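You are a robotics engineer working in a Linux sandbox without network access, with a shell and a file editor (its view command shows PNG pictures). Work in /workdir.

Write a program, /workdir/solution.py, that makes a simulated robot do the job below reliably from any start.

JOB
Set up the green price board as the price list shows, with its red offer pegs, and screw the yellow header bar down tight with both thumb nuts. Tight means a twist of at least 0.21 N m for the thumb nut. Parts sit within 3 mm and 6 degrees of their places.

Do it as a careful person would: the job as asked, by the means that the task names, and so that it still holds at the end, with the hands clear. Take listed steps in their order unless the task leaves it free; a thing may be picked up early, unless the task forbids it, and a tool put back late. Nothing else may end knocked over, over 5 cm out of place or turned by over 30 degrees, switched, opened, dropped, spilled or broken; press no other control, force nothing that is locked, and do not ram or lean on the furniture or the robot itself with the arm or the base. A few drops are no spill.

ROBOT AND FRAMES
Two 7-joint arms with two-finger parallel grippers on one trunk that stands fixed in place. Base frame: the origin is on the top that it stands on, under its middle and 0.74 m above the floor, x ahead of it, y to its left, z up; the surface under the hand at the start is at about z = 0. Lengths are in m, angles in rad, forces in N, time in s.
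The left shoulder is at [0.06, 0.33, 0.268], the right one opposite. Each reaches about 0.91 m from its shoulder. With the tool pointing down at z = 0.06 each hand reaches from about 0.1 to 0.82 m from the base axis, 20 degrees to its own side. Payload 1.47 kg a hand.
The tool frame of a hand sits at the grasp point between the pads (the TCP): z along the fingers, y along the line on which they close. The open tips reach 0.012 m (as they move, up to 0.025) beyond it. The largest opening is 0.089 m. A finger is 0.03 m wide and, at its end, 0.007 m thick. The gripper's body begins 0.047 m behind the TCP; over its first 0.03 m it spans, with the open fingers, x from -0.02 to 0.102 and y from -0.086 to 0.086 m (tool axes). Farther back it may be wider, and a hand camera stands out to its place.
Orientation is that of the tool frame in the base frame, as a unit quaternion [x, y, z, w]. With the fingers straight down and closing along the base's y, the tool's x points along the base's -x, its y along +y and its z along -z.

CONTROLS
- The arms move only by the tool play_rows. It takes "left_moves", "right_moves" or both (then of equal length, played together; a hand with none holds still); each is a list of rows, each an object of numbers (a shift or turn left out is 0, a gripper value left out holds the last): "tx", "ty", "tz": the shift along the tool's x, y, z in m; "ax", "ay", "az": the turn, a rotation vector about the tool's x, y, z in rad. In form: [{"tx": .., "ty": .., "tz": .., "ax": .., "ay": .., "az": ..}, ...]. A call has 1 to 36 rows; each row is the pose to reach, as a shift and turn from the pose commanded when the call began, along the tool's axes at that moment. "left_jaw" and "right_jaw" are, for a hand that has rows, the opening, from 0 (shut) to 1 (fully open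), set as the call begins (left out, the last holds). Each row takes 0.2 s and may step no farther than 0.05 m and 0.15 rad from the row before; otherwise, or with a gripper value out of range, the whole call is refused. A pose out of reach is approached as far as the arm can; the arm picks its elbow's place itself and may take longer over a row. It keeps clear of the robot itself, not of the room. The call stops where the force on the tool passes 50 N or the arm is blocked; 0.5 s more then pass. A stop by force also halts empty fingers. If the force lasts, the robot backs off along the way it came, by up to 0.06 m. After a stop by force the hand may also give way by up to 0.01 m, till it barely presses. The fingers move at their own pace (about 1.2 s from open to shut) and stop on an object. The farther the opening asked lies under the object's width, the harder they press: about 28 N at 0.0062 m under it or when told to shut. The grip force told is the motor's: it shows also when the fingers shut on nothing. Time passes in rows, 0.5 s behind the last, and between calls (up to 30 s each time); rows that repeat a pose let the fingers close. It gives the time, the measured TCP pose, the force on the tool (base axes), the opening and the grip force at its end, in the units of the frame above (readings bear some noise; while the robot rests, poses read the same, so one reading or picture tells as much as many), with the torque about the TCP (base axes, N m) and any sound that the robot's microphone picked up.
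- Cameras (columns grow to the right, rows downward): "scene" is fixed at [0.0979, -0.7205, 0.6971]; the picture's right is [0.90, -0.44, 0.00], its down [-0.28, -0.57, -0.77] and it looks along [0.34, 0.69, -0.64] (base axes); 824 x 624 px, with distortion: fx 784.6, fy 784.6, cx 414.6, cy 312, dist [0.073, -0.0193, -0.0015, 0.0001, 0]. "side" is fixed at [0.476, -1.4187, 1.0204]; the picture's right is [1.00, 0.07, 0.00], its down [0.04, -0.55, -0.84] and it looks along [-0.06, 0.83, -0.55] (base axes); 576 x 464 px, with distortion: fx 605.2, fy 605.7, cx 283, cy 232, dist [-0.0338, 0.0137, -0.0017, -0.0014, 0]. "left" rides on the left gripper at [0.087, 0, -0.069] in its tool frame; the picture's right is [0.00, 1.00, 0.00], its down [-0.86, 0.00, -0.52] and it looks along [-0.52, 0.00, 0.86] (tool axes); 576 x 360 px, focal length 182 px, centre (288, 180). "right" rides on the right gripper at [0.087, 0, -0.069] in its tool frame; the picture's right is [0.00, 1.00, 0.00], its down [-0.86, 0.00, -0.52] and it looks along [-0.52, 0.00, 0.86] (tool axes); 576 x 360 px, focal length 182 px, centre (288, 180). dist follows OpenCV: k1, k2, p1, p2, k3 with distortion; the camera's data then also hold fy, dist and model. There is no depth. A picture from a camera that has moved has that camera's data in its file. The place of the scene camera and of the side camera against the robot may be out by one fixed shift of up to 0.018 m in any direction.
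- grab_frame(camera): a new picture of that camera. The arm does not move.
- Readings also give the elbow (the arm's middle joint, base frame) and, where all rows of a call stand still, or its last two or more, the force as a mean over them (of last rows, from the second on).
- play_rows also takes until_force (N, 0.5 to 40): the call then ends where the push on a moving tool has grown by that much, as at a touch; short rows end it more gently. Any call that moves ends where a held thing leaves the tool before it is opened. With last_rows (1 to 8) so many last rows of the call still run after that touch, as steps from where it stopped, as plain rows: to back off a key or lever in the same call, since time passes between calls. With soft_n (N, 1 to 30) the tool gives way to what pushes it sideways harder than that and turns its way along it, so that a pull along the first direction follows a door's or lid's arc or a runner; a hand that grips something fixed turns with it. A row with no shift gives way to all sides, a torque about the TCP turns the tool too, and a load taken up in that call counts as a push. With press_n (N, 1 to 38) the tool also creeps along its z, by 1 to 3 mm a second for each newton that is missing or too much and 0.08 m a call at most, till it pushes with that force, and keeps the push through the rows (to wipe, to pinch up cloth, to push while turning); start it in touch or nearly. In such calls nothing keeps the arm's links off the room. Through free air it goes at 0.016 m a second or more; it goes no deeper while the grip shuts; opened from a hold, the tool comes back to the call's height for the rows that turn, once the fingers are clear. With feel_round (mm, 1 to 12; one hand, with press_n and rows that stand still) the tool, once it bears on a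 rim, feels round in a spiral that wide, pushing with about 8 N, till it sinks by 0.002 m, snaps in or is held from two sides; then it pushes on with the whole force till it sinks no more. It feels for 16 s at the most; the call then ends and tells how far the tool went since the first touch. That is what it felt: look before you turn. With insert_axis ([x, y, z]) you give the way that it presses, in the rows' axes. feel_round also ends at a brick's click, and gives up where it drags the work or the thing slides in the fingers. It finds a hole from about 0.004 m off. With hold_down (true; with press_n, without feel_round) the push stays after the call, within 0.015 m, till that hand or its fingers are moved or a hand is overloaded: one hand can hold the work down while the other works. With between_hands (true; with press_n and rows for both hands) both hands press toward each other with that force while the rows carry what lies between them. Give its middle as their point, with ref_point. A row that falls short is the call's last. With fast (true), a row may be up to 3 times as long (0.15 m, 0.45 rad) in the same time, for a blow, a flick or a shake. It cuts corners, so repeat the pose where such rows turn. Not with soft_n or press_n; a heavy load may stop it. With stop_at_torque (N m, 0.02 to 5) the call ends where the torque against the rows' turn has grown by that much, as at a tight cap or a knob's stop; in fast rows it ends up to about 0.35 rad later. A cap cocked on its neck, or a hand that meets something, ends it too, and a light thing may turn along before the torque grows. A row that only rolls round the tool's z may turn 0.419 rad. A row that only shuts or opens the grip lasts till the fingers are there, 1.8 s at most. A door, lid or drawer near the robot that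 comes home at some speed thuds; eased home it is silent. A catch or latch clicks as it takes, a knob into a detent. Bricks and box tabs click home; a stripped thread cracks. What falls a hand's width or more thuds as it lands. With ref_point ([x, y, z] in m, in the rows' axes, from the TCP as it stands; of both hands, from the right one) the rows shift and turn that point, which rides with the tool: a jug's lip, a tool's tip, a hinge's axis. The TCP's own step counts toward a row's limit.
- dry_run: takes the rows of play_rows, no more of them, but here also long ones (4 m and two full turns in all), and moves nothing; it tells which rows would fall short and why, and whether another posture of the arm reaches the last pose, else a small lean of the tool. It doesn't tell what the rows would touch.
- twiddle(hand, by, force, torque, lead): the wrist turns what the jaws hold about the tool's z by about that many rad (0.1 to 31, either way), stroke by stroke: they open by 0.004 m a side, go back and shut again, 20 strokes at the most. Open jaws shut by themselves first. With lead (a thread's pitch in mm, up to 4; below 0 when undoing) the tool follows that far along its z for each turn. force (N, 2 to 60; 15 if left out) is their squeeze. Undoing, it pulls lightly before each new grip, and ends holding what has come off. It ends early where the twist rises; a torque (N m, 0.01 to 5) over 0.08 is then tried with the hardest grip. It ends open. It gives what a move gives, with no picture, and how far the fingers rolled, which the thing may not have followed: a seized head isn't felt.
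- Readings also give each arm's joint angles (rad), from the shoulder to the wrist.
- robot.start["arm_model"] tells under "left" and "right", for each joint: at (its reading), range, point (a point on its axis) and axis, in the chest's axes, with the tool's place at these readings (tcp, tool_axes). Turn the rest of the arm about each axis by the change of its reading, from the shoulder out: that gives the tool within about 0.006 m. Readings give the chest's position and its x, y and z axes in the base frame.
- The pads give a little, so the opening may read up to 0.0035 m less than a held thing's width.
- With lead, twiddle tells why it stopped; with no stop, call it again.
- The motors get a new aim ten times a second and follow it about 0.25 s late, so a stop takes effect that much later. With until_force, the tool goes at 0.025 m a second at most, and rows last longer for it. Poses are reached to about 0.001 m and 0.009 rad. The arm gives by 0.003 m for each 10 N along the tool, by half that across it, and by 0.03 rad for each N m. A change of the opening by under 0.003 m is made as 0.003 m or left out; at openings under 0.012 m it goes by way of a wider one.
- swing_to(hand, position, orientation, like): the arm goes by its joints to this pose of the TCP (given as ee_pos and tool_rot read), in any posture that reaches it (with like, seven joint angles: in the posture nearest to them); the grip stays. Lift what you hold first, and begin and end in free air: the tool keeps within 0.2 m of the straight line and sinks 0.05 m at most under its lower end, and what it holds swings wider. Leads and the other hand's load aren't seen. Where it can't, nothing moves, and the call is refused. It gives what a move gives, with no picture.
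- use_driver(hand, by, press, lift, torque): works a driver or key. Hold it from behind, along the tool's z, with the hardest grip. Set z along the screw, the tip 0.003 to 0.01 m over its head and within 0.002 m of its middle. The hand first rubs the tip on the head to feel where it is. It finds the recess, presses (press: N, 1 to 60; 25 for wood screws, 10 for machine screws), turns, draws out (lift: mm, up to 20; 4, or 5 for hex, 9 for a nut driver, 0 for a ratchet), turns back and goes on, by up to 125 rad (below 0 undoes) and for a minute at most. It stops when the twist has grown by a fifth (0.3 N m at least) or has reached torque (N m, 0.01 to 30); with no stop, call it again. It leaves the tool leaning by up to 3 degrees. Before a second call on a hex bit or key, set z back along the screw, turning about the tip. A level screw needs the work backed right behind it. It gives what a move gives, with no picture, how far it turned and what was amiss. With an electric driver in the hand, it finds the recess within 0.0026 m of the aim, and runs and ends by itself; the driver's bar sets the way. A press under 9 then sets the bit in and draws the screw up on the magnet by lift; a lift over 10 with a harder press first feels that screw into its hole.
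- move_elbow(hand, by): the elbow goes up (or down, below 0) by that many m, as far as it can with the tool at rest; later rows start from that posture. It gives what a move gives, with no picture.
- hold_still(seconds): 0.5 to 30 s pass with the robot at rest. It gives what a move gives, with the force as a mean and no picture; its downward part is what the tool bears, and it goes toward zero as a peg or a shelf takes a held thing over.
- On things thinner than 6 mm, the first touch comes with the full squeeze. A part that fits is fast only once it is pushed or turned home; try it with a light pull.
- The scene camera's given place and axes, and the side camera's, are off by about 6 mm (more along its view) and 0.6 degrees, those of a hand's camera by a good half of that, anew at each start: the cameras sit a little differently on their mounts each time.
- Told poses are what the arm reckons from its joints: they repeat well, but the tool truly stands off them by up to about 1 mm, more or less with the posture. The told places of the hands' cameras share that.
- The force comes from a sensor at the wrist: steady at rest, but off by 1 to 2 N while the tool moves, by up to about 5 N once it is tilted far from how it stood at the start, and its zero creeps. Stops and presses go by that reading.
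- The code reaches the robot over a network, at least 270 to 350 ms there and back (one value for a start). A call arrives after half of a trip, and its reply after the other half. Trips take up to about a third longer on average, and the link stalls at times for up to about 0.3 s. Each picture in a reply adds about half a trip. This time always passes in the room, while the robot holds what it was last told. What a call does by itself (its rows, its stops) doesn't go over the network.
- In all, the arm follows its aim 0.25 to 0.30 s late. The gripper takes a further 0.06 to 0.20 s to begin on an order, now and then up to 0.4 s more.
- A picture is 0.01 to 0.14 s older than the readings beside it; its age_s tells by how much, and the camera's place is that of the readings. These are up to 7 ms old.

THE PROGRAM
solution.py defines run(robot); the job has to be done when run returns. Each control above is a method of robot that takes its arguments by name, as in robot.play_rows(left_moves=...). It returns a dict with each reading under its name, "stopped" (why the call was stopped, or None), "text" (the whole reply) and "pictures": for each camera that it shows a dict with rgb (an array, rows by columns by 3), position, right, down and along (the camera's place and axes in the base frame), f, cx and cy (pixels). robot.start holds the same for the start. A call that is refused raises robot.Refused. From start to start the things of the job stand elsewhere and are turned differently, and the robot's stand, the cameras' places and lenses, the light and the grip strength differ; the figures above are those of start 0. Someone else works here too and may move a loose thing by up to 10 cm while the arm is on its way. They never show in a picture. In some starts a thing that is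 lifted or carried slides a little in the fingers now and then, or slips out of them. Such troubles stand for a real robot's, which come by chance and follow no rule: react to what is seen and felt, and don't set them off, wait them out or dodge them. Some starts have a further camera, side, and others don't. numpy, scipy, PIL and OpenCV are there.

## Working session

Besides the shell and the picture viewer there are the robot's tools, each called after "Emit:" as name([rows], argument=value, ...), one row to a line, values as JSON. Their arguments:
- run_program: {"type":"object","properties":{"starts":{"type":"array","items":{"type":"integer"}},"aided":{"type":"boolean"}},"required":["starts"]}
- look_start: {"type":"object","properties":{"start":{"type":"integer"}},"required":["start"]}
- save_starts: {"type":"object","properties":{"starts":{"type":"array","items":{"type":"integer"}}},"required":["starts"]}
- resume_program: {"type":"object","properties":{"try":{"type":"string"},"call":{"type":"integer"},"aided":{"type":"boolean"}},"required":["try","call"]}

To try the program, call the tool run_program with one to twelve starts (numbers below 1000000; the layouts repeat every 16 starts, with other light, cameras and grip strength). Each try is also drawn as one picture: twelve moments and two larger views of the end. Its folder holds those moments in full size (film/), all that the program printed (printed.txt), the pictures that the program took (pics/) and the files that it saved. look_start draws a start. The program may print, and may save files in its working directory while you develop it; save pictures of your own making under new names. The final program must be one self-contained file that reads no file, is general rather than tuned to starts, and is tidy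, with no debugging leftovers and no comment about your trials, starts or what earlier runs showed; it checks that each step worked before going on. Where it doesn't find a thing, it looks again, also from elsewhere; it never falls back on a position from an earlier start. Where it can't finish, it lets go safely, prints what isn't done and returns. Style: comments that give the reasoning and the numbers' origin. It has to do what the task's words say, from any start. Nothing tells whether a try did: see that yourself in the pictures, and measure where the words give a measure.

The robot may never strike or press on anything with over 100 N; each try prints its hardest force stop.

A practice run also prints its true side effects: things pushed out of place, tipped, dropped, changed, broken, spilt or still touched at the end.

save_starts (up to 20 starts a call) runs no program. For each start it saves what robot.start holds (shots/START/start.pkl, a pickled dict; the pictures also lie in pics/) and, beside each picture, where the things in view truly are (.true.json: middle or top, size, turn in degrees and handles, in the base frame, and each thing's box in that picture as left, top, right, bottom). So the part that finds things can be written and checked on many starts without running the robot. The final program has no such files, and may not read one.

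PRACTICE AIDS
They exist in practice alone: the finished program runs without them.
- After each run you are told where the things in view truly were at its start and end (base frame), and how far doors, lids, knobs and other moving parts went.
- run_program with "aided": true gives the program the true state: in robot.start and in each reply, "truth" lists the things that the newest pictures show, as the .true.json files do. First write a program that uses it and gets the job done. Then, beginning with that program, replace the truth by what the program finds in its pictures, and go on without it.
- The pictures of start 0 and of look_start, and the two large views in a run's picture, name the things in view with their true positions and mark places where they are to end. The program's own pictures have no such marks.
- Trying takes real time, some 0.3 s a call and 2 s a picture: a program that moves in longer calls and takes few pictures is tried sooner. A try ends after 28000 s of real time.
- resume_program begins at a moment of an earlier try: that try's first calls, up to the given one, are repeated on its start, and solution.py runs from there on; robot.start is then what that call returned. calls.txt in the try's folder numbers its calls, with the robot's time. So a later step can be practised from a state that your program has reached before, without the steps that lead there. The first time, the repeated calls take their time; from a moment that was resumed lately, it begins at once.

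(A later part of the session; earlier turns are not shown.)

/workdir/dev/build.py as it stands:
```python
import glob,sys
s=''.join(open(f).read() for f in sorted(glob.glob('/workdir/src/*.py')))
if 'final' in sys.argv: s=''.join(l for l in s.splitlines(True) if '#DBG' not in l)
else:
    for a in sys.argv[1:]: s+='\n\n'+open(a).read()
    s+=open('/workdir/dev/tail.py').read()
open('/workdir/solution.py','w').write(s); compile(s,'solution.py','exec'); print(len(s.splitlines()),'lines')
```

```bash
cd /workdir && cat src/70_hands.py
```

```text
# --------------------------------------------------------------------------------------
# Grips
# --------------------------------------------------------------------------------------

# pose is the tool's in the part's frame; flaw counts against it when grips are compared.
Grip = namedtuple("Grip", "pose width flaw")

HOVER = 0.065  # lifts a held part's foot 2 cm above the studs and all that is on the board
SPARE = 0.008  # the fingers come down this much wider than a part, and let go by as much
MOST_DROP = 0.005  # leaning fingers may reach lower than the part, which is then let go this high at most

# The twists (N m) to try for, one after the other. The first has a wide margin over the 0.21 that
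# are asked for, but a weak grip slips over the nut's corners from about 0.25 on.
TWISTS = (0.30, 0.27, 0.24, 0.22)


def behind_tips(width):
    """From the fingertips back to the TCP."""
    return frame((0, 0, -tip_reach(width)))


def placing_grips(shape):
    """Upright grips that fit between the rows, the fingertips 3 mm above the board at the end."""
    tips, width = {PEG: 9.5, NUT: 5.0, BAR: 3.2}.get(shape, 10.2) * MM, shape.size[1]
    yaws = (0, np.pi) if shape in LETTERING else np.arange(12) * np.pi / 6
    return [Grip(tool_pose(0, 0, tips, yaw) @ behind_tips(width), width, 0) for yaw in yaws]


def rolled(shape, rest, pose):
    """A way to rest, in which a round part is turned about its axis till a tool pose is on top."""
    return rest if shape in LETTERING else rest @ flat(0, 0, 0, -np.arctan2(pose[1, 2], pose[0, 2]))


def shifting_grips(thing, rest, boxes):
    """Grips, leaning ones too, that suit both the way a part lies and the way it is to rest."""
    shape, boxes = thing.shape, [box for box in boxes if distance_to(box, thing.middle()) < 0.16]
    # Heights on the part's axis, for fingers from above and from below, and how far (mm) past
    # them the fingertips may go. A round head is squeezed out unless 4 mm of its axis are gripped.
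    if shape in LETTERING:
        cores, depths, steps = [min(shape.size[2] / 2, 13 * MM)] * 2, (4, 1, -2, -5)[:3 if shape is BAR else 4], 4
    else:
        cores, depths, steps = (shape.size[2] - 4 * MM, shape.neck + 4 * MM), (6, 4, 2, 1, 0), 12
    for along, yaw, tilt in itertools.product((0, -0.035, 0.035, -0.065, 0.065, -0.09, 0.09) if shape is BAR else [0],
                                              np.arange(steps) * 2 * np.pi / steps, np.arange(24) * np.pi / 12):
        centred = tool_pose(along, 0, cores[int(np.cos(tilt) < 0)], yaw, tilt)
        width = np.abs(centred[:2, 1]) @ shape.size[:2] if shape in LETTERING else shape.size[0]
        resting = rolled(shape, rest, centred)
        slants = np.array([thing.pose[2, :3], resting[2, :3]]) @ centred[:3, :3]
        if width < 0.06 and (np.abs(slants[:, 1]) < (0.75, 0.05)).all() and slants[:, 2].max() < -0.4:
            hand = np.vstack([hand_points(width), hand_points(width + SPARE)])
            grips = []
            for x, depth in itertools.product(range(-10, 11, 2), depths):
                pose = centred @ frame((x * MM, 0, depth * MM)) @ behind_tips(width)
                drop = max(0, 1.5 * MM - place(resting @ pose, hand)[:, 2].min())
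                if drop < MOST_DROP and place(thing.pose @ pose, hand)[:, 2].min() > 2 * MM:
                    grips.append(Grip(pose, width, 0.1 * abs(x) + 0.2 * (depths[0] - depth) + drop / MM + 30 * abs(along)))
            yield from itertools.islice((grip for grip in sorted(grips, key=lambda each: each.flaw) if all(
                distance_to(box, place(thing.pose @ grip.pose, hand)).min() > 1.5 * MM for box in boxes)), 1)


def off_table(pose, width):
    """A pose at which to let go, raised a little if the fingers would else touch the table."""
    return lifted(pose, np.clip(1.5 * MM - place(pose, hand_points(width))[:, 2].min(), 0, MOST_DROP))


def clear_of(pose):
    """The pose from which the tool comes to a grasp: back along the fingers, and HOVER higher."""
    back = pose @ frame((0, 0, -0.04))
    return lifted(back, pose[2, 3] + HOVER - back[2, 3])


# --------------------------------------------------------------------------------------
# Looking, picking up, putting in and screwing down
# --------------------------------------------------------------------------------------

class Hands:
    """The two arms at work in the room, one at a time."""

    def __init__(self, robot):
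        self.arms = [Arm(robot, "left"), Arm(robot, "right")]
        self.room = Room(self.arms)
        self.active = None

    def use(self, arm):
        if self.active not in (arm, None):
            self.park(self.active)
        self.active = arm

    def park(self, arm):
        """High up beside its own shoulder, where it is out of the other arm's way."""
        while not any(self.go(arm, tool_pose(x, arm.sign * 0.5, 0.35, -arm.sign * np.pi / 4)) for x in (0.23, 0.28)):
            if not arm.trail:
                raise Trouble(f"the {arm.side} arm found no way out")
            way = arm.trail.pop()[::-1]
            arm.follow(np.vstack([line(arm.aim, way[0]), way]))
        arm.resting, arm.trail, self.active = arm.joints(), [], None

    def go(self, arm, goal, opening=None):
        """Travel through free air. False if there is no way."""
        if opening is not None and opening < arm.read("opening") - 0.01:
            arm.set_opening(opening)
        span = max(opening or 0, arm.read("opening"))
        poses = next(filter(arm.can_follow, itertools.islice(self.room.clear_routes(arm, goal, span), 5)), None)
        if poses is None:
            log("  no route", arm.side, xyz(arm.aim), xyz(goal))  #DBG
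            return False
        # Where the pictures have not shown the air to be free, the hand feels its way.
        crowded = [self.room.judge(arm, pose[None], span, arm.held)[1] > 0 for pose in poses]
        if any(crowded): log("  crowded", sum(crowded), len(crowded))  #DBG
        for wary, stretch in itertools.groupby(zip(crowded, poses), key=lambda each: each[0]):
            way = np.array([arm.aim] + [pose for _, pose in stretch])
            if not arm.follow(way[1:], opening=opening, **{"until_force": 10} if wary else {}):
                arm.follow(way[:length(way[:, :3, 3] - arm.aim[:3, 3]).argmin() + 1][::-1])
                raise Blocked(f"the {arm.side} arm did not get through")
            arm.trail.append(way)
        if arm.raise_elbow():
            arm.move(goal)
        return True

    def look(self, arm):
        view = arm.look()
        keep(self, arm, view)  #DBG
        return view

    def look_from(self, arm, poses):
        """A picture from the first of the poses that is in the clear; or None."""
        for pose in poses:
            room, crowding = self.room.judge(arm, pose[None], FULL_OPENING)
            if room > 0.008 and crowding == 0:
                self.use(arm)
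                if self.go(arm, pose, FULL_OPENING):
                    return self.look(arm)

    def arms_for(self, point):
        """Both arms, the one first that has a point nearer to the middle of its reach."""
        return sorted(self.arms, key=lambda arm: abs(length(arm.base - point[:2]) - 0.4) - 0.1 * (arm is self.active))

    def look_round(self, point, arms=None):
        """Pictures of a point from up to six sides, about 30 degrees off the vertical."""
        views = {}
        for arm in arms or self.arms_for(point):
            for k in (k for k in range(6) if not views.get(k)):
                bearing = k * np.pi / 3
                x, y, _ = point + 0.09 * np.array([np.cos(bearing), np.sin(bearing), 0])
                views[k] = self.look_from(arm, [tool_pose(x, y, z, bearing + turn) for z in ((0.13, 0.17)[k % 2], 0.22)
                                                for turn in (np.pi / 2, -np.pi / 2, np.pi)])
            if sum(map(bool, views.values())) >= 4:
                break
        return list(filter(None, views.values()))

    def refit_board(self, views, held=None):
        """The board slides under a few newtons, so it is measured anew before each use."""
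        room = self.room
        blockers = room.blockers() + [thing.box() for thing in room.loose + [held] if thing]
        masks = [view.open_pixels(blockers) for view in views]
        found = fit(views, masks, BOARD, room.board, ON_TABLE, (3, 2, 1.2))
        if found.count < 25 and len(views) == 1:
            return  # too little of it shows to know better
        if found.support < 0.6:
            found = fit(views, masks, BOARD, room.board, ON_TABLE, (20, 12, 8, 5, 3, 2, 1.2))
        log("  board", xyz(inv(room.board) @ found.pose), "%.2f" % found.support, found.count)  #DBG
        if found.support < 0.6:
            raise BoardTrouble("the board is not where it was")
        room.board = found.pose
        # With its posture, the arm's reckoning of the camera is out by up to 1 mm and 0.006 rad.
        # The board is level, so where it seems not to be, the camera is put right.
        for view, mask in zip(views, masks):
            seeming = fit([view], [mask], BOARD, room.board, (MM,) * 3 + (0.005,) * 3, (2, 1.2)).pose
            view.seat(inv(view.tool) @ room.board @ inv(seeming) @ view.camera)

    def close_on(self, arm, grasp, width):
        """Come down to a grasp and shut the fingers; if they find no such width, back off again."""
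        found = arm.move(grasp, until_force=8) and arm.set_opening(0)
        log("  grip", found, xyz(inv(grasp) @ arm.measured()))  #DBG
        # The pads give by up to 3.5 mm.
        if -3.5 * MM < found - width < 2 * MM:
            return True
        arm.set_opening(max(width, found) + SPARE)
        arm.move(clear_of(grasp))
        return False

    def pick(self, arm, thing, grip):
        """Take a part that has just been seen from above, and lift it."""
        grasp = thing.pose @ grip.pose
        way = line(clear_of(grasp), grasp)
        if self.room.judge(arm, way, grip.width + SPARE, ignore=thing)[0] < 0 or not arm.can_follow(way):
            raise Trouble(f"the fingers do not fit round the {thing.label}")
        arm.move(way[0])
        self.room.loose.remove(thing)
        if not self.close_on(arm, grasp, grip.width):
            self.room.lost.append(thing)
            raise Trouble(f"the fingers did not close on the {thing.label}")
        # The pads centre the part between them and square it up, but leave the rest as it was.
        held = inv(grip.pose)
        held[[0, 2], 3] = (inv(arm.measured()) @ thing.pose)[[0, 2], 3]
        arm.held, arm.least_opening = Thing(thing.label, thing.shape, held), arm.read("opening") - 6 * MM
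        arm.move(clear_of(grasp))

    def measure_hold(self, arm, view):
        """Find the part between the pads, where it may have slid or swung."""
        held, tips = arm.held.carried(view.tool), view.tool @ inv(behind_tips(view.opening))
        # The camera looks between the fingers, so they hide nothing of what they hold.
        masks = [view.open_pixels()]
        view.paint(masks[0], hull_of(held.box(), 10 * MM))

        def best_fit(shifts, slides, swings, freedom):
            starts = [tips @ frame((x, 0, z), (0, swing, 0)) @ inv(tips) @ held.pose
                      for x, z, swing in box_corners(shifts, slides, swings)]
            best = max((fit([view], masks, held.shape, pose, freedom, (4, 3, 2, 1.2), axes=view.tool[:3, :3])
                        for pose in starts), key=lambda each: each.support)
            if len(shifts) > 1:
                # Judged by its size alone, a part shows 1 % farther from the camera than it is.
                best.pose[:3, 3] += 0.01 * (view.eye - best.pose[:3, 3])
            return best

        # One picture tells depth and tilt poorly, so a slide or a swing is believed only if it is
        # plain, or if the part would else have had to move sideways. A knob's outline fits many
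        # poses; but it is held on its axis, so all it can do is slide straight down.
        found = fit([view], masks, held.shape, held.pose, freedom_of(held.shape), (3, 2, 1.2))
        doubt = 0.08 if gap(found.pose, held.pose)[0] < 1.5 * MM else -0.1
        if isinstance(held.shape, Knob):
            slid = swung = best_fit([0], (0, 0.003, 0.006), [0], (1e-6, 0.001, 0.01) + FIXED[3:])
        else:
            slid, swung = (best_fit((-0.005, 0, 0.005), (0, 0.005, 0.01), swings, (0.01, 0.001, 0.01, 0.003, give, 0.01))
                           for swings, give in (([0], 0.01), ((-0.3, -0.15, 0.15, 0.3), 0.2)))
        log("  in hand", *[x for f in (found, slid, swung) for x in ((inv(view.tool) @ f.pose - arm.held.pose)[:3, 3] * 1000, "%.1f" % ((turn_of(f.pose @ inv(held.pose)) @ view.tool[:3, :3])[1] * 57.3), "%.2f |" % f.support)])  #DBG
        slide = held.pose[2, 3] - slid.pose[2, 3]
        if swung.support > max(found.support, slid.support) + 0.15 and swung.pose[:3, 2] @ held.pose[:3, 2] < np.cos(0.05):
            log("  SWUNG")  #DBG
            found = swung
        elif slid.support > found.support + doubt and (1.2 * MM < slide < 7.5 * MM or found.support < 0.5):
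            log("  SLID")  #DBG
            found = slid
        if found.support < 0.5:
            raise Trouble(f"the {held.label} is not in the hand as it should be")
        arm.held.pose = inv(view.tool) @ found.pose

    def hover(self, arm, spot):
        """Bring the held part above a spot on the board; returns the tool's pose that puts it there."""
        def goal():
            return self.room.board @ spot @ inv(arm.held.pose)

        if not self.go(arm, lifted(goal(), HOVER + 0.005 - spot[2, 3])):
            raise Trouble(f"there is no way to the place of the {arm.held.label}")
        view = self.look(arm)
        self.refit_board([view], arm.held.carried(view.tool))
        self.measure_hold(arm, view)
        if self.room.judge(arm, lifted(goal(), MM)[None], view.opening)[0] < 0:
            raise Trouble(f"the fingers do not fit at the place of the {arm.held.label}")
        # Seen aslant, the pockets' rims show 0.6 mm nearer to the camera than the parts feel them.
        return goal() @ frame((-0.6 * MM, 0, 0))

    def lower(self, arm, goal, margin):
        """Go down until something is touched, slowly from a margin above the goal on."""
        above = lifted(goal, margin)
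        arm.follow(np.vstack([line(arm.aim, above), line(above, lifted(goal, -2 * MM), 3 * MM)]), until_force=4)

    def insert(self, arm, slot, spot):
        """Put the held part into its slot, and feel that it is all the way down."""
        rim = slot.entry - spot[2, 3]
        for _ in range(3):
            goal = self.hover(arm, spot)
            self.lower(arm, goal, rim + 6 * MM)
            arm.stay(5, press_n=6)
            log("  press", xyz(inv(goal) @ arm.measured()), np.array(arm.read("force")) @ goal[:3, :3])  #DBG
            for feel in (2, 3, None):
                height = arm.measured()[2, 3] - goal[2, 3]
                if height < slot.slack:
                    return
                if height > rim + 5 * MM:
                    raise BoardTrouble(f"something is in the way of the {slot.label}")
                if feel:
                    arm.stay(2, press_n=8, feel_round=feel)
                    log("  feel", xyz(inv(goal) @ arm.measured()), np.array(arm.read("force")) @ goal[:3, :3])  #DBG
            arm.move(lifted(arm.aim, rim + 0.02 - height))
        raise BoardTrouble(f"the {slot.label} does not go into its place")

    def let_go(self, arm):
        arm.held = None
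        arm.set_opening(arm.read("opening") + SPARE)
        arm.move(clear_of(arm.aim))

    def set_down(self, arm, pose):
        """Stand or lay the held part on the table. False if there is no way there."""
        goal = off_table(pose @ inv(arm.held.pose), arm.read("opening"))
        if not self.go(arm, clear_of(goal)):
            return False
        self.lower(arm, goal, 0.012)
        log("  set down", xyz(inv(goal) @ arm.measured()))  #DBG
        # An early touch means that the part was not held as thought, so it may come to lie otherwise.
        kept = self.room.loose if arm.measured()[2, 3] - goal[2, 3] < 6 * MM else self.room.lost
        kept.append(Thing(arm.held.label, arm.held.shape, squared(arm.held.shape, pose), seen_from=1.0))
        self.let_go(arm)
        return True

    def stroke_range(self, arm):
        """How far the tool can roll from where it is, back (below 0) and forth."""
        ends = []
        for way in (-0.15, 0.15):
            poses = np.array([arm.aim @ flat(0, 0, 0, way * k) for k in range(1, 22)])
            count = next((k for k, pose in enumerate(poses)
                          if self.room.judge(arm, pose[None], NUT.size[0] + SPARE)[0] < 0
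                          or abs(arm.joints()[6] + arm.roll_sense() * way * (k + 1)) > 2.8), len(poses))
            while count and not arm.can_follow(poses[:count]):
                count = max(0, count - 3)
            ends.append(way * count)
        return ends

    def screw_down(self, arm):
        """Turn the nut between the open fingers down its stud, stroke by stroke, and tighten it."""
        home = arm.aim
        back, forth = self.stroke_range(arm)
        log("  strokes", back, forth)  #DBG
        if forth - back < 1.2:
            raise Trouble("there is no room to turn the nut")

        def regrip():
            """Wind back and grip anew; returns the sensor's reading of no twist."""
            arm.set_opening(NUT.size[0] + SPARE)
            arm.roll(-((yaw_of(home) - yaw_of(arm.aim) - back + 0.3) % (2 * np.pi) - 0.3))
            arm.move(tool_pose(*home[:3, 3], yaw_of(arm.aim)))
            zero = arm.read("ft_torque")[2]
            if abs(arm.set_opening(0) - NUT.size[0]) > 4 * MM:
                raise Trouble("the nut is not between the fingers")
            return zero

        def twist_up_to(wanted):
            """Turn by small steps over two of the nut's twelve corners; returns the greatest twist."""
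            zero, most = regrip(), 0
            twists = []  #DBG
            for _ in range(30):
                arm.roll(0.04)
                most = max(most, arm.read("ft_torque")[2] - zero)
                twists.append(round(arm.read("ft_torque")[2] - zero, 2))  #DBG
                if most >= wanted:
                    break
            log("  tight" if most >= wanted else "  not tight", wanted, twists, xyz(arm.measured()))  #DBG
            return most

        # The nut has 7.5 mm to go, six turns of the usual 1.25 mm thread. The hand follows it with
        # a light push, and turns slowly because a stop takes effect 0.25 s late.
        wanted = list(TWISTS)
        for _ in range(int(9 * 2 * np.pi / (forth - back)) + 2 + len(TWISTS)):
            regrip()
            free = arm.roll(forth - back, 0.12, press_n=2, stop_at_torque=0.12)
            log("  stroke", xyz(arm.measured()), arm.read("ft_torque"), arm.read("opening"), arm.read("finger_force"))  #DBG
            twist = 0 if free else twist_up_to(wanted[0])
            if twist >= wanted[0]:
                return
            if twist > 0.18:
                wanted = wanted[1:] or wanted
        raise Trouble("the nut does not come tight")
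```

```bash
cd /workdir && cat src/80_job.py
```

```text
# --------------------------------------------------------------------------------------
# The job
# --------------------------------------------------------------------------------------

# A place to fill: spot is the part's pose in the board's frame, entry the height at which its
# foot meets the rim or the stud's tip, slack how far above the spot it may come to rest.
Slot = namedtuple("Slot", "label shape spot entry slack")

# With a slot, target is the part's pose on the board; without, a place on the table to regrip it.
Plan = namedtuple("Plan", "cost arm thing grip slot target")

THREAD = 7.5 * MM  # a nut slides down its stud to this height above the bar before the thread takes


def slots_for(wanted):
    """The list's four steps, in their order."""
    blocks, pegs = [], []
    for label, x, y in wanted:
        shape = PEG if label == "peg" else NUMBER if label.isdigit() else NAME
        slot = Slot(label, shape, flat(x * MM, y * MM, POCKET_FLOOR), BOARD_TOP, 2 * MM)
        (pegs if shape is PEG else blocks).append(slot)
    bar = Slot("bar", BAR, flat(0, STUDS[0][1] * MM, BOARD_TOP), STUD_TOP, 2 * MM)
    nuts = [Slot("nut", NUT, flat(x * MM, y * MM, BOARD_TOP + BAR.size[2] + THREAD), STUD_TOP, 3 * MM)
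            for x, y in STUDS]
    return [blocks, pegs, [bar], nuts]


def cheapest(plans, count):
    return sorted((plan for plan in plans if plan.cost < np.inf), key=lambda plan: plan.cost)[:count]


class Job(Hands):
    def __init__(self, robot):
        super().__init__(robot)
        self.steps = None
        self.troubles = 0
        self.shaken = False     # a trouble has left the active arm where it was
        self.unchecked = False  # the board is due to be looked over
        self.doubts = []        # parts that did not show in their places when it last was
        self.redone = []        # labels of the parts that were taken out again for that
        self.slack_nut = None   # a nut that is on its stud but not yet tight, in the board's frame
        self.searched = []      # where the camera has been
        self.attempt = None     # the arm and the tool pose that are being tried
        self.failures = []      # attempts that did not work out

    # ---- Getting to know the table

    def get_ready(self):
        """Rise above all things, unwind the wrists and clear the view."""
        for arm in self.arms:
            x, y, _ = arm.aim[:3, 3]
            unwind = 0.7 * arm.roll_sense() * np.sign(arm.joints()[6])
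            arm.move(tool_pose(x - 0.03, y, 0.35, yaw_of(arm.aim) + unwind))
            arm.raise_elbow()
            self.park(arm)

    def overview(self, x):
        """Pictures from above the height of the price list, looking to both sides."""
        views = {}
        for arm in self.arms:
            poses = [tool_pose(x, arm.sign * y, 0.31, arm.sign * yaw)
                     for y, yaw in ((0.28, -np.pi / 2), (0, -np.pi / 2), (0.25, np.pi / 2))]
            views[arm] = list(filter(None, (self.look_from(arm, [pose]) for pose in poses)))
        return views

    def calibrate(self, arm):
        """Find how the camera sits on its mount, from pictures taken all round the board.

        Opposite headings tell the camera's shift from the board's place, and standpoints
        18 cm apart tell its turn from the board's.
        """
        views = self.look_round(self.room.board[:3, 3], [arm])
        found = fit_board(views, self.room.board, [sheet_box(self.room.sheet)], (0.004,) * 6)
        log("calibrate", arm.side, len(views), xyz(found.pose), "%.2f" % found.support, found.correction[:3, 3] * 1000, turn_of(found.correction) * 1000)  #DBG
        if len(views) < 3 or found.support < 0.75:
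            raise Trouble("the board could not be measured")
        self.room.board = found.pose
        arm.mount = arm.mount @ found.correction
        return views

    def survey(self):
        """Find the board and the price list, calibrate both cameras, and read the list."""
        room = self.room = Room(self.arms)
        views = self.overview((0.36, 0.30, 0.42)[self.troubles % 3])
        high = sum(views.values(), [])
        board = find_board(high)
        sheet = None if board is None else find_sheet(high, board)
        if sheet is None:
            raise Trouble("the board or the price list was not found")
        room.board, room.sheet = board, sheet
        for view in high:
            room.carve(view)
        for arm in self.arms[::-1]:
            views[arm] += self.calibrate(arm)
            for view in views[arm]:
                view.seat(arm.mount)
        views, sheet = sum(views.values(), []), find_sheet(high, room.board)
        room.sheet = fit_sheet(views, room.sheet if sheet is None else sheet)
        wanted = read_list(views, room.sheet)
        if wanted is None:
            raise Trouble("the price list could not be read")
        for view in views:
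            room.note(view)
        log("list", "".join(w[0][0] for w in wanted), xyz(room.sheet), sorted(t.label for t in room.loose), [t.label for t in room.lost])  #DBG
        self.steps, self.searched, room.lost = slots_for(wanted), [view.eye for view in views], []

    def search(self):
        """Look from one more place, near the board but away from the earlier ones. False if none is left."""
        places, middle = box_corners(np.arange(0.16, 0.75, 0.08), np.arange(-0.56, 0.6, 0.08), [0.2]), self.room.board[:3, 3]
        fresh = length(places[:, None, :2] - np.array(self.searched)[:, :2]).min(1)
        for index in np.argsort(0.25 * length(places - middle) - np.minimum(fresh, 0.16)):
            if fresh[index] > 0.1:
                spot = places[index]
                self.searched.append(spot)
                home = np.arctan2(*(middle - spot)[1::-1])
                view = self.look_from(self.arms_for(spot)[0],
                                      [tool_pose(*spot, home + turn) for turn in (np.pi, 1.6, -1.6, 0)])
                if view is not None:
                    self.room.note(view)
                    log("search", self.active.side, spot * 1000, sorted(t.label for t in self.room.loose))  #DBG
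                    return True
        return False

    def hunt(self, lost):
        """Look for a part round the place where it was lost, and then round places farther off."""
        room = self.room
        for offset in [np.zeros(3), *circle(0, 0, 0, 0.2, 6)]:
            found, views = lost.carried(frame(offset)), []
            # A weak match, or one far from the middle of the pictures, gets a second round of them.
            for _ in range(2):
                centre = found.middle() * (1, 1, 0)
                views += self.look_round(centre)
                views = sorted(views, key=lambda view: length(view.eye[:2] - centre[:2]))[:8]
                if len(views) > 1:
                    found = find_fallen(views, room, found)
                log("hunt", lost.label, centre * 1000, len(views), "%.2f" % found.score, xyz(found.pose), found.pose[2, :3])  #DBG
                if found.score < 0.3 or found.score > SURE and length(found.middle() - centre) < 0.08:
                    break
            room.lost = [each for each in room.lost if each is not lost]
            if found.score > 0.55:
                room.loose.append(Thing(found.label, found.shape, found.pose, seen_from=0.2))
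            # What fell may have pushed its neighbours aside.
            for view in views[:4]:
                room.note(view)
            if not self.lacks(lost.label):
                return
        raise Trouble(f"the {lost.label} was not found")

    def inspect(self):
        """Look the board over from all round; a part that is not in its place counts as lost."""
        room = self.room
        views = self.look_round(room.board[:3, 3])
        try:
            self.refit_board(views)
        except BoardTrouble:
            rough = find_board(views) if views else None
            if rough is None:
                raise
            room.board = rough @ flat(0, 0, 0, np.pi * (rough[:3, 0] @ room.board[:3, 0] < 0))
            self.refit_board(views)
        self.unchecked = False
        self.doubts = [thing for thing in room.mounted if not in_place(views, room, thing.carried(room.board))]
        # A pull at what is screwed on would lift the board. And where a part still looks wrong
        # after it has been put in three times, the feel is trusted over the pictures.
        fastened = (BAR, NUT) if self.slack_nut or any(thing.shape is NUT for thing in room.mounted) else ()
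        for thing in self.doubts:
            if thing.shape not in fastened and self.redone.count(thing.label) < 2:
                log("UNMOUNT", thing.label)  #DBG
                self.redone.append(thing.label)
                room.mounted.remove(thing)
                room.lost.append(thing.carried(room.board))

    # ---- Choosing who takes what, and how

    def open_steps(self):
        """For each step that is not yet done, its empty slots."""
        steps = [[slot for slot in step if all(gap(slot.spot, thing.pose)[0] > 0.01 for thing in self.room.mounted)]
                 for step in self.steps]
        return list(filter(None, steps))

    def lacks(self, label):
        """Whether more slots wait for such a part than are known to lie about."""
        return (sum(slot.label == label for step in self.open_steps() for slot in step)
                > sum(thing.label == label for thing in self.room.loose))

    def price(self, arm, pose, width, ignore=None):
        """What speaks against working at a pose: infinite if it is not to be done."""
        room, crowding = self.room.judge(arm, np.array([clear_of(pose), pose]), width + SPARE, ignore=ignore)
        failures = self.times_failed(arm, pose)
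        if room < 0 or failures > 3:
            return np.inf
        return (30 * crowding + 0.004 / (0.002 + room) + 0.3 * abs(arm.inverse(pose[None])[0][0, 6])
                + 3 * (1 + pose[2, 2]) + 0.5 * (arm is not self.active) + 6 * failures)

    def times_failed(self, arm, pose):
        return sum(arm is other and np.less(gap(pose, failed), (0.01, 0.2)).all() for other, failed in self.failures)

    def takes(self, thing, grips, count):
        """The best ways for either arm to pick a part up."""
        return [plan for arm in self.arms for plan in cheapest(
            (Plan(grip.flaw + self.price(arm, thing.pose @ grip.pose, grip.width, thing), arm, thing, grip, None, None)
             for grip in grips), count)]

    def placing_plans(self, thing, slots):
        """Ways to take a part that is nearly upright straight to a slot."""
        turns = [0.0] if thing.shape in LETTERING else np.arange(12) * np.pi / 6
        slots = [slot for slot in slots if slot.label == thing.label and thing.pose[2, 2] > 0.9]
        for take in self.takes(thing, placing_grips(thing.shape), 2) if slots else []:
            for slot, turn in itertools.product(slots, turns):
                spot = slot.spot @ flat(0, 0, 0, turn)
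                pose = spot @ take.grip.pose
                # The camera sits on the tool's x side; from outside it sees most of the board's edges.
                cost = (self.price(take.arm, self.room.board @ pose, take.grip.width, thing)
                        + 0.5 * (1 - pose[:2, 0] @ unit(spot[:2, 3])))
                yield take._replace(cost=take.cost + cost, slot=slot, target=spot)

    def resting_plans(self, take, rest, count):
        """Ways to put a part down on one of the first few free places that have room for it."""
        rest, outline, found = rolled(take.thing.shape, rest, take.grip.pose), take.thing.shape.points[::8], 0
        for spot in self.room.free_spots():
            targets = [flat(*spot, turn) @ rest for turn in np.arange(8) * np.pi / 4]
            rooms = self.room.room_at(np.array([place(target, outline) for target in targets]) * (1, 1, 0)).min(1)
            for target in itertools.compress(targets, rooms > 0.015):
                pose = off_table(target @ take.grip.pose, take.grip.width)
                cost = self.price(take.arm, pose, take.grip.width, take.thing)
                yield take._replace(cost=take.cost + cost + 0.5 * found + 20 * (1 - rest[2, 2]), target=target)
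            found += rooms.max() > 0.015
            if found == count:
                break

    def shifting_plans(self, thing, slots):
        """The best way to move a part to a free place, as upright as one move can get it."""
        def leads_on(plan):
            return cheapest(self.placing_plans(Thing(thing.label, thing.shape, plan.target), slots), 1)

        for rest in sorted(rests(thing.shape), key=lambda pose: -pose[2, 2]):
            takes = cheapest(self.takes(thing, list(shifting_grips(thing, rest, self.room.boxes(thing))), 24), 24)
            plans = (plan for take in takes for plan in cheapest(self.resting_plans(take, rest, 3), 4))
            plans = cheapest(itertools.islice(plans, 20), 20)
            if plans:
                return [next(filter(leads_on, plans), plans[0])]
        return []

    def on_table(self, thing):
        return distance_to(self.room.board_box(), place(thing.pose, thing.shape.points)).min() > 2 * MM

    def choose(self, slots):
        """Clear the board of fallen parts first. A grasp that has failed is repeated only after all others."""
        strays = [thing for thing in self.room.loose if not self.on_table(thing)]
        due = [thing for thing in self.room.loose if any(thing.label == slot.label for slot in slots)]
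        found = []
        for things, shift in itertools.product((strays, due), (False, True)):
            plans = self.shifting_plans if shift else self.placing_plans
            for plan in cheapest((plan for thing in things for plan in plans(thing, slots)), 1):
                if not self.times_failed(plan.arm, plan.thing.pose @ plan.grip.pose):
                    return plan
                found.append(plan)
        return next(iter(cheapest(found, 1)), None)

    # ---- The steps

    def carry_out(self, plan):
        arm, thing, slot, room = plan.arm, plan.thing, plan.slot, self.room
        log("plan", thing.label, arm.side, xyz(thing.pose), "grip", xyz(plan.grip.pose), "%.2f" % plan.grip.pose[2, 2], "to", xyz(plan.target), "%.1f" % plan.cost, "t", arm.reading["clock"], "" if slot else "SHIFT %.1f>%.1f" % (thing.pose[2, 2], plan.target[2, 2]))  #DBG
        self.use(arm)
        before = thing.pose
        self.attempt = arm, before @ plan.grip.pose
        if not self.go(arm, clear_of(before @ plan.grip.pose), plan.grip.width + SPARE):
            raise Trouble(f"there is no way to the {thing.label}")
        # Someone may have moved the part meanwhile; then it takes a new plan.
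        room.note(self.look(arm))
        log("  close look", thing in room.loose, xyz(inv(before) @ thing.pose))  #DBG
        if thing not in room.loose or not np.less(gap(before, thing.pose), (0.008, 0.2)).all():
            return
        self.pick(arm, thing, plan.grip)
        self.attempt = arm, (room.board if slot else np.eye(4)) @ plan.target @ plan.grip.pose
        if slot is None:
            if not self.set_down(arm, plan.target):
                raise Trouble(f"there is no way to put the {thing.label} down")
            return
        self.insert(arm, slot, plan.target)
        if slot.shape is NUT:
            self.slack_nut = Thing(slot.label, NUT, lifted(slot.spot, -THREAD))
        else:
            self.mount(Thing(slot.label, slot.shape, slot.spot))
        self.let_go(arm)

    def mount(self, thing):
        """Count a part as in place. The board is looked over after each step, and after each nut."""
        steps = len(self.open_steps())
        self.room.mounted.append(thing)
        self.unchecked = len(self.open_steps()) < steps or thing.shape is NUT

    def tighten(self):
        nut = self.slack_nut.carried(self.room.board)
        plans = cheapest(self.takes(nut, placing_grips(NUT), 1), 1)
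        if not plans:
            raise Trouble("the fingers do not fit round the nut")
        arm, grip = plans[0].arm, plans[0].grip
        self.use(arm)
        self.attempt = arm, nut.pose @ grip.pose
        if not self.go(arm, clear_of(nut.pose @ grip.pose), grip.width + SPARE):
            raise Trouble("there is no way to the nut")
        self.refit_board([self.look(arm)], nut)
        grasp = self.room.board @ self.slack_nut.pose @ grip.pose
        arm.move(clear_of(grasp))
        if not self.close_on(arm, grasp, grip.width):
            self.slack_nut = None
            self.room.lost.append(nut)
            raise Trouble("the nut is not on its stud")
        self.screw_down(arm)
        self.mount(self.slack_nut)
        self.slack_nut = None
        self.let_go(arm)

    def get_clear(self):
        """Get the active hand into free air and empty, and its arm to rest."""
        arm = self.active
        if arm.held is None and arm.aim[2, 3] < 0.09:
            arm.set_opening(arm.read("opening") + SPARE)
        arm.move(lifted(arm.aim, max(0.0, 0.11 - arm.aim[2, 3])))
        if arm.held is not None:
            take = Plan(0, arm, arm.held, Grip(inv(arm.held.pose), arm.read("opening"), 0), None, None)
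            plans = (plan for rest in rests(arm.held.shape) for plan in self.resting_plans(take, rest, 8))
            if not any(self.set_down(arm, plan.target) for plan in cheapest(plans, 12)):
                held = arm.held.carried(arm.aim)
                self.lower(arm, lifted(arm.aim, -place(held.pose, held.shape.points)[:, 2].min()), 0.05)
                self.room.lost.append(held)
                self.let_go(arm)
        self.park(arm)

    def fill(self, slots):
        """Bring one part nearer to its slot, or else learn more about one."""
        room, plan = self.room, self.choose(slots)
        if plan is not None:
            return self.carry_out(plan)
        missing = [slot for slot in slots if self.lacks(slot.label)]
        if not missing:
            thing = next(thing for thing in room.loose if thing.label == slots[0].label)
            room.loose.remove(thing)
            room.lost.append(thing)
            raise Trouble(f"the {thing.label} cannot be taken as it seems to lie")
        if not self.search():
            room.lost.append(Thing(missing[0].label, missing[0].shape, room.board))
            raise Trouble(f"the {missing[0].label} stands nowhere on the table")

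    def advance(self):
        """Do the next thing that is due; False when nothing is left."""
        room, self.attempt = self.room, None
        if self.shaken and self.active is not None:
            self.get_clear()
        self.shaken = False
        if self.steps is None:
            self.survey()
        elif any(self.lacks(thing.label) for thing in room.lost):
            self.hunt(next(thing for thing in room.lost if self.lacks(thing.label)))
        elif self.unchecked:
            self.inspect()
        elif self.slack_nut is not None:
            self.tighten()
        elif self.open_steps():
            self.fill(self.open_steps()[0])
        else:
            return False
        return True

    def dare(self, action):
        """What an action returns; or True, with the consequences noted, if it runs into trouble."""
        try:
            return action()
        except Trouble as trouble:
            print(f"Trouble: {trouble}.")
            log("TROUBLE", type(trouble).__name__, trouble, self.active and xyz(self.active.measured()))  #DBG
            self.troubles, self.shaken = self.troubles + 1, True
            self.unchecked |= isinstance(trouble, BoardTrouble)
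            if isinstance(trouble, Slipped):
                self.room.lost.append(trouble.thing)
            elif self.attempt is not None:
                self.failures += [self.attempt] * (2 if isinstance(trouble, Blocked) else 1)
            return True

    def do(self):
        """Work until the job is done or has met too many troubles, and leave both hands clear."""
        self.dare(self.get_ready)
        # The 17 parts take about 30 rounds if all goes well.
        for _ in range(150):
            if self.troubles > 15 or not self.dare(self.advance):
                break
        for _ in range(3):
            if self.active is not None:
                self.dare(self.get_clear)
        if self.steps is None:
            print("Not done: nothing is set up.")
        elif self.open_steps():
            print("Not done:", ", ".join(slot.label for step in self.open_steps() for slot in step))
        elif self.doubts or self.unchecked:
            print("Put in, but not seen in place:", ", ".join(thing.label for thing in self.doubts) or "the last part")
        else:
            print("The board is set up and both nuts are tight.")


def run(robot):
    Job(robot).do()
```

```bash
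cd /workdir && cp -r src dev/src_bak_0141 && echo "BUDGET = 3400" > exp/budget.py && python dev/build.py exp/budget.py
```

```text
2111 lines
```

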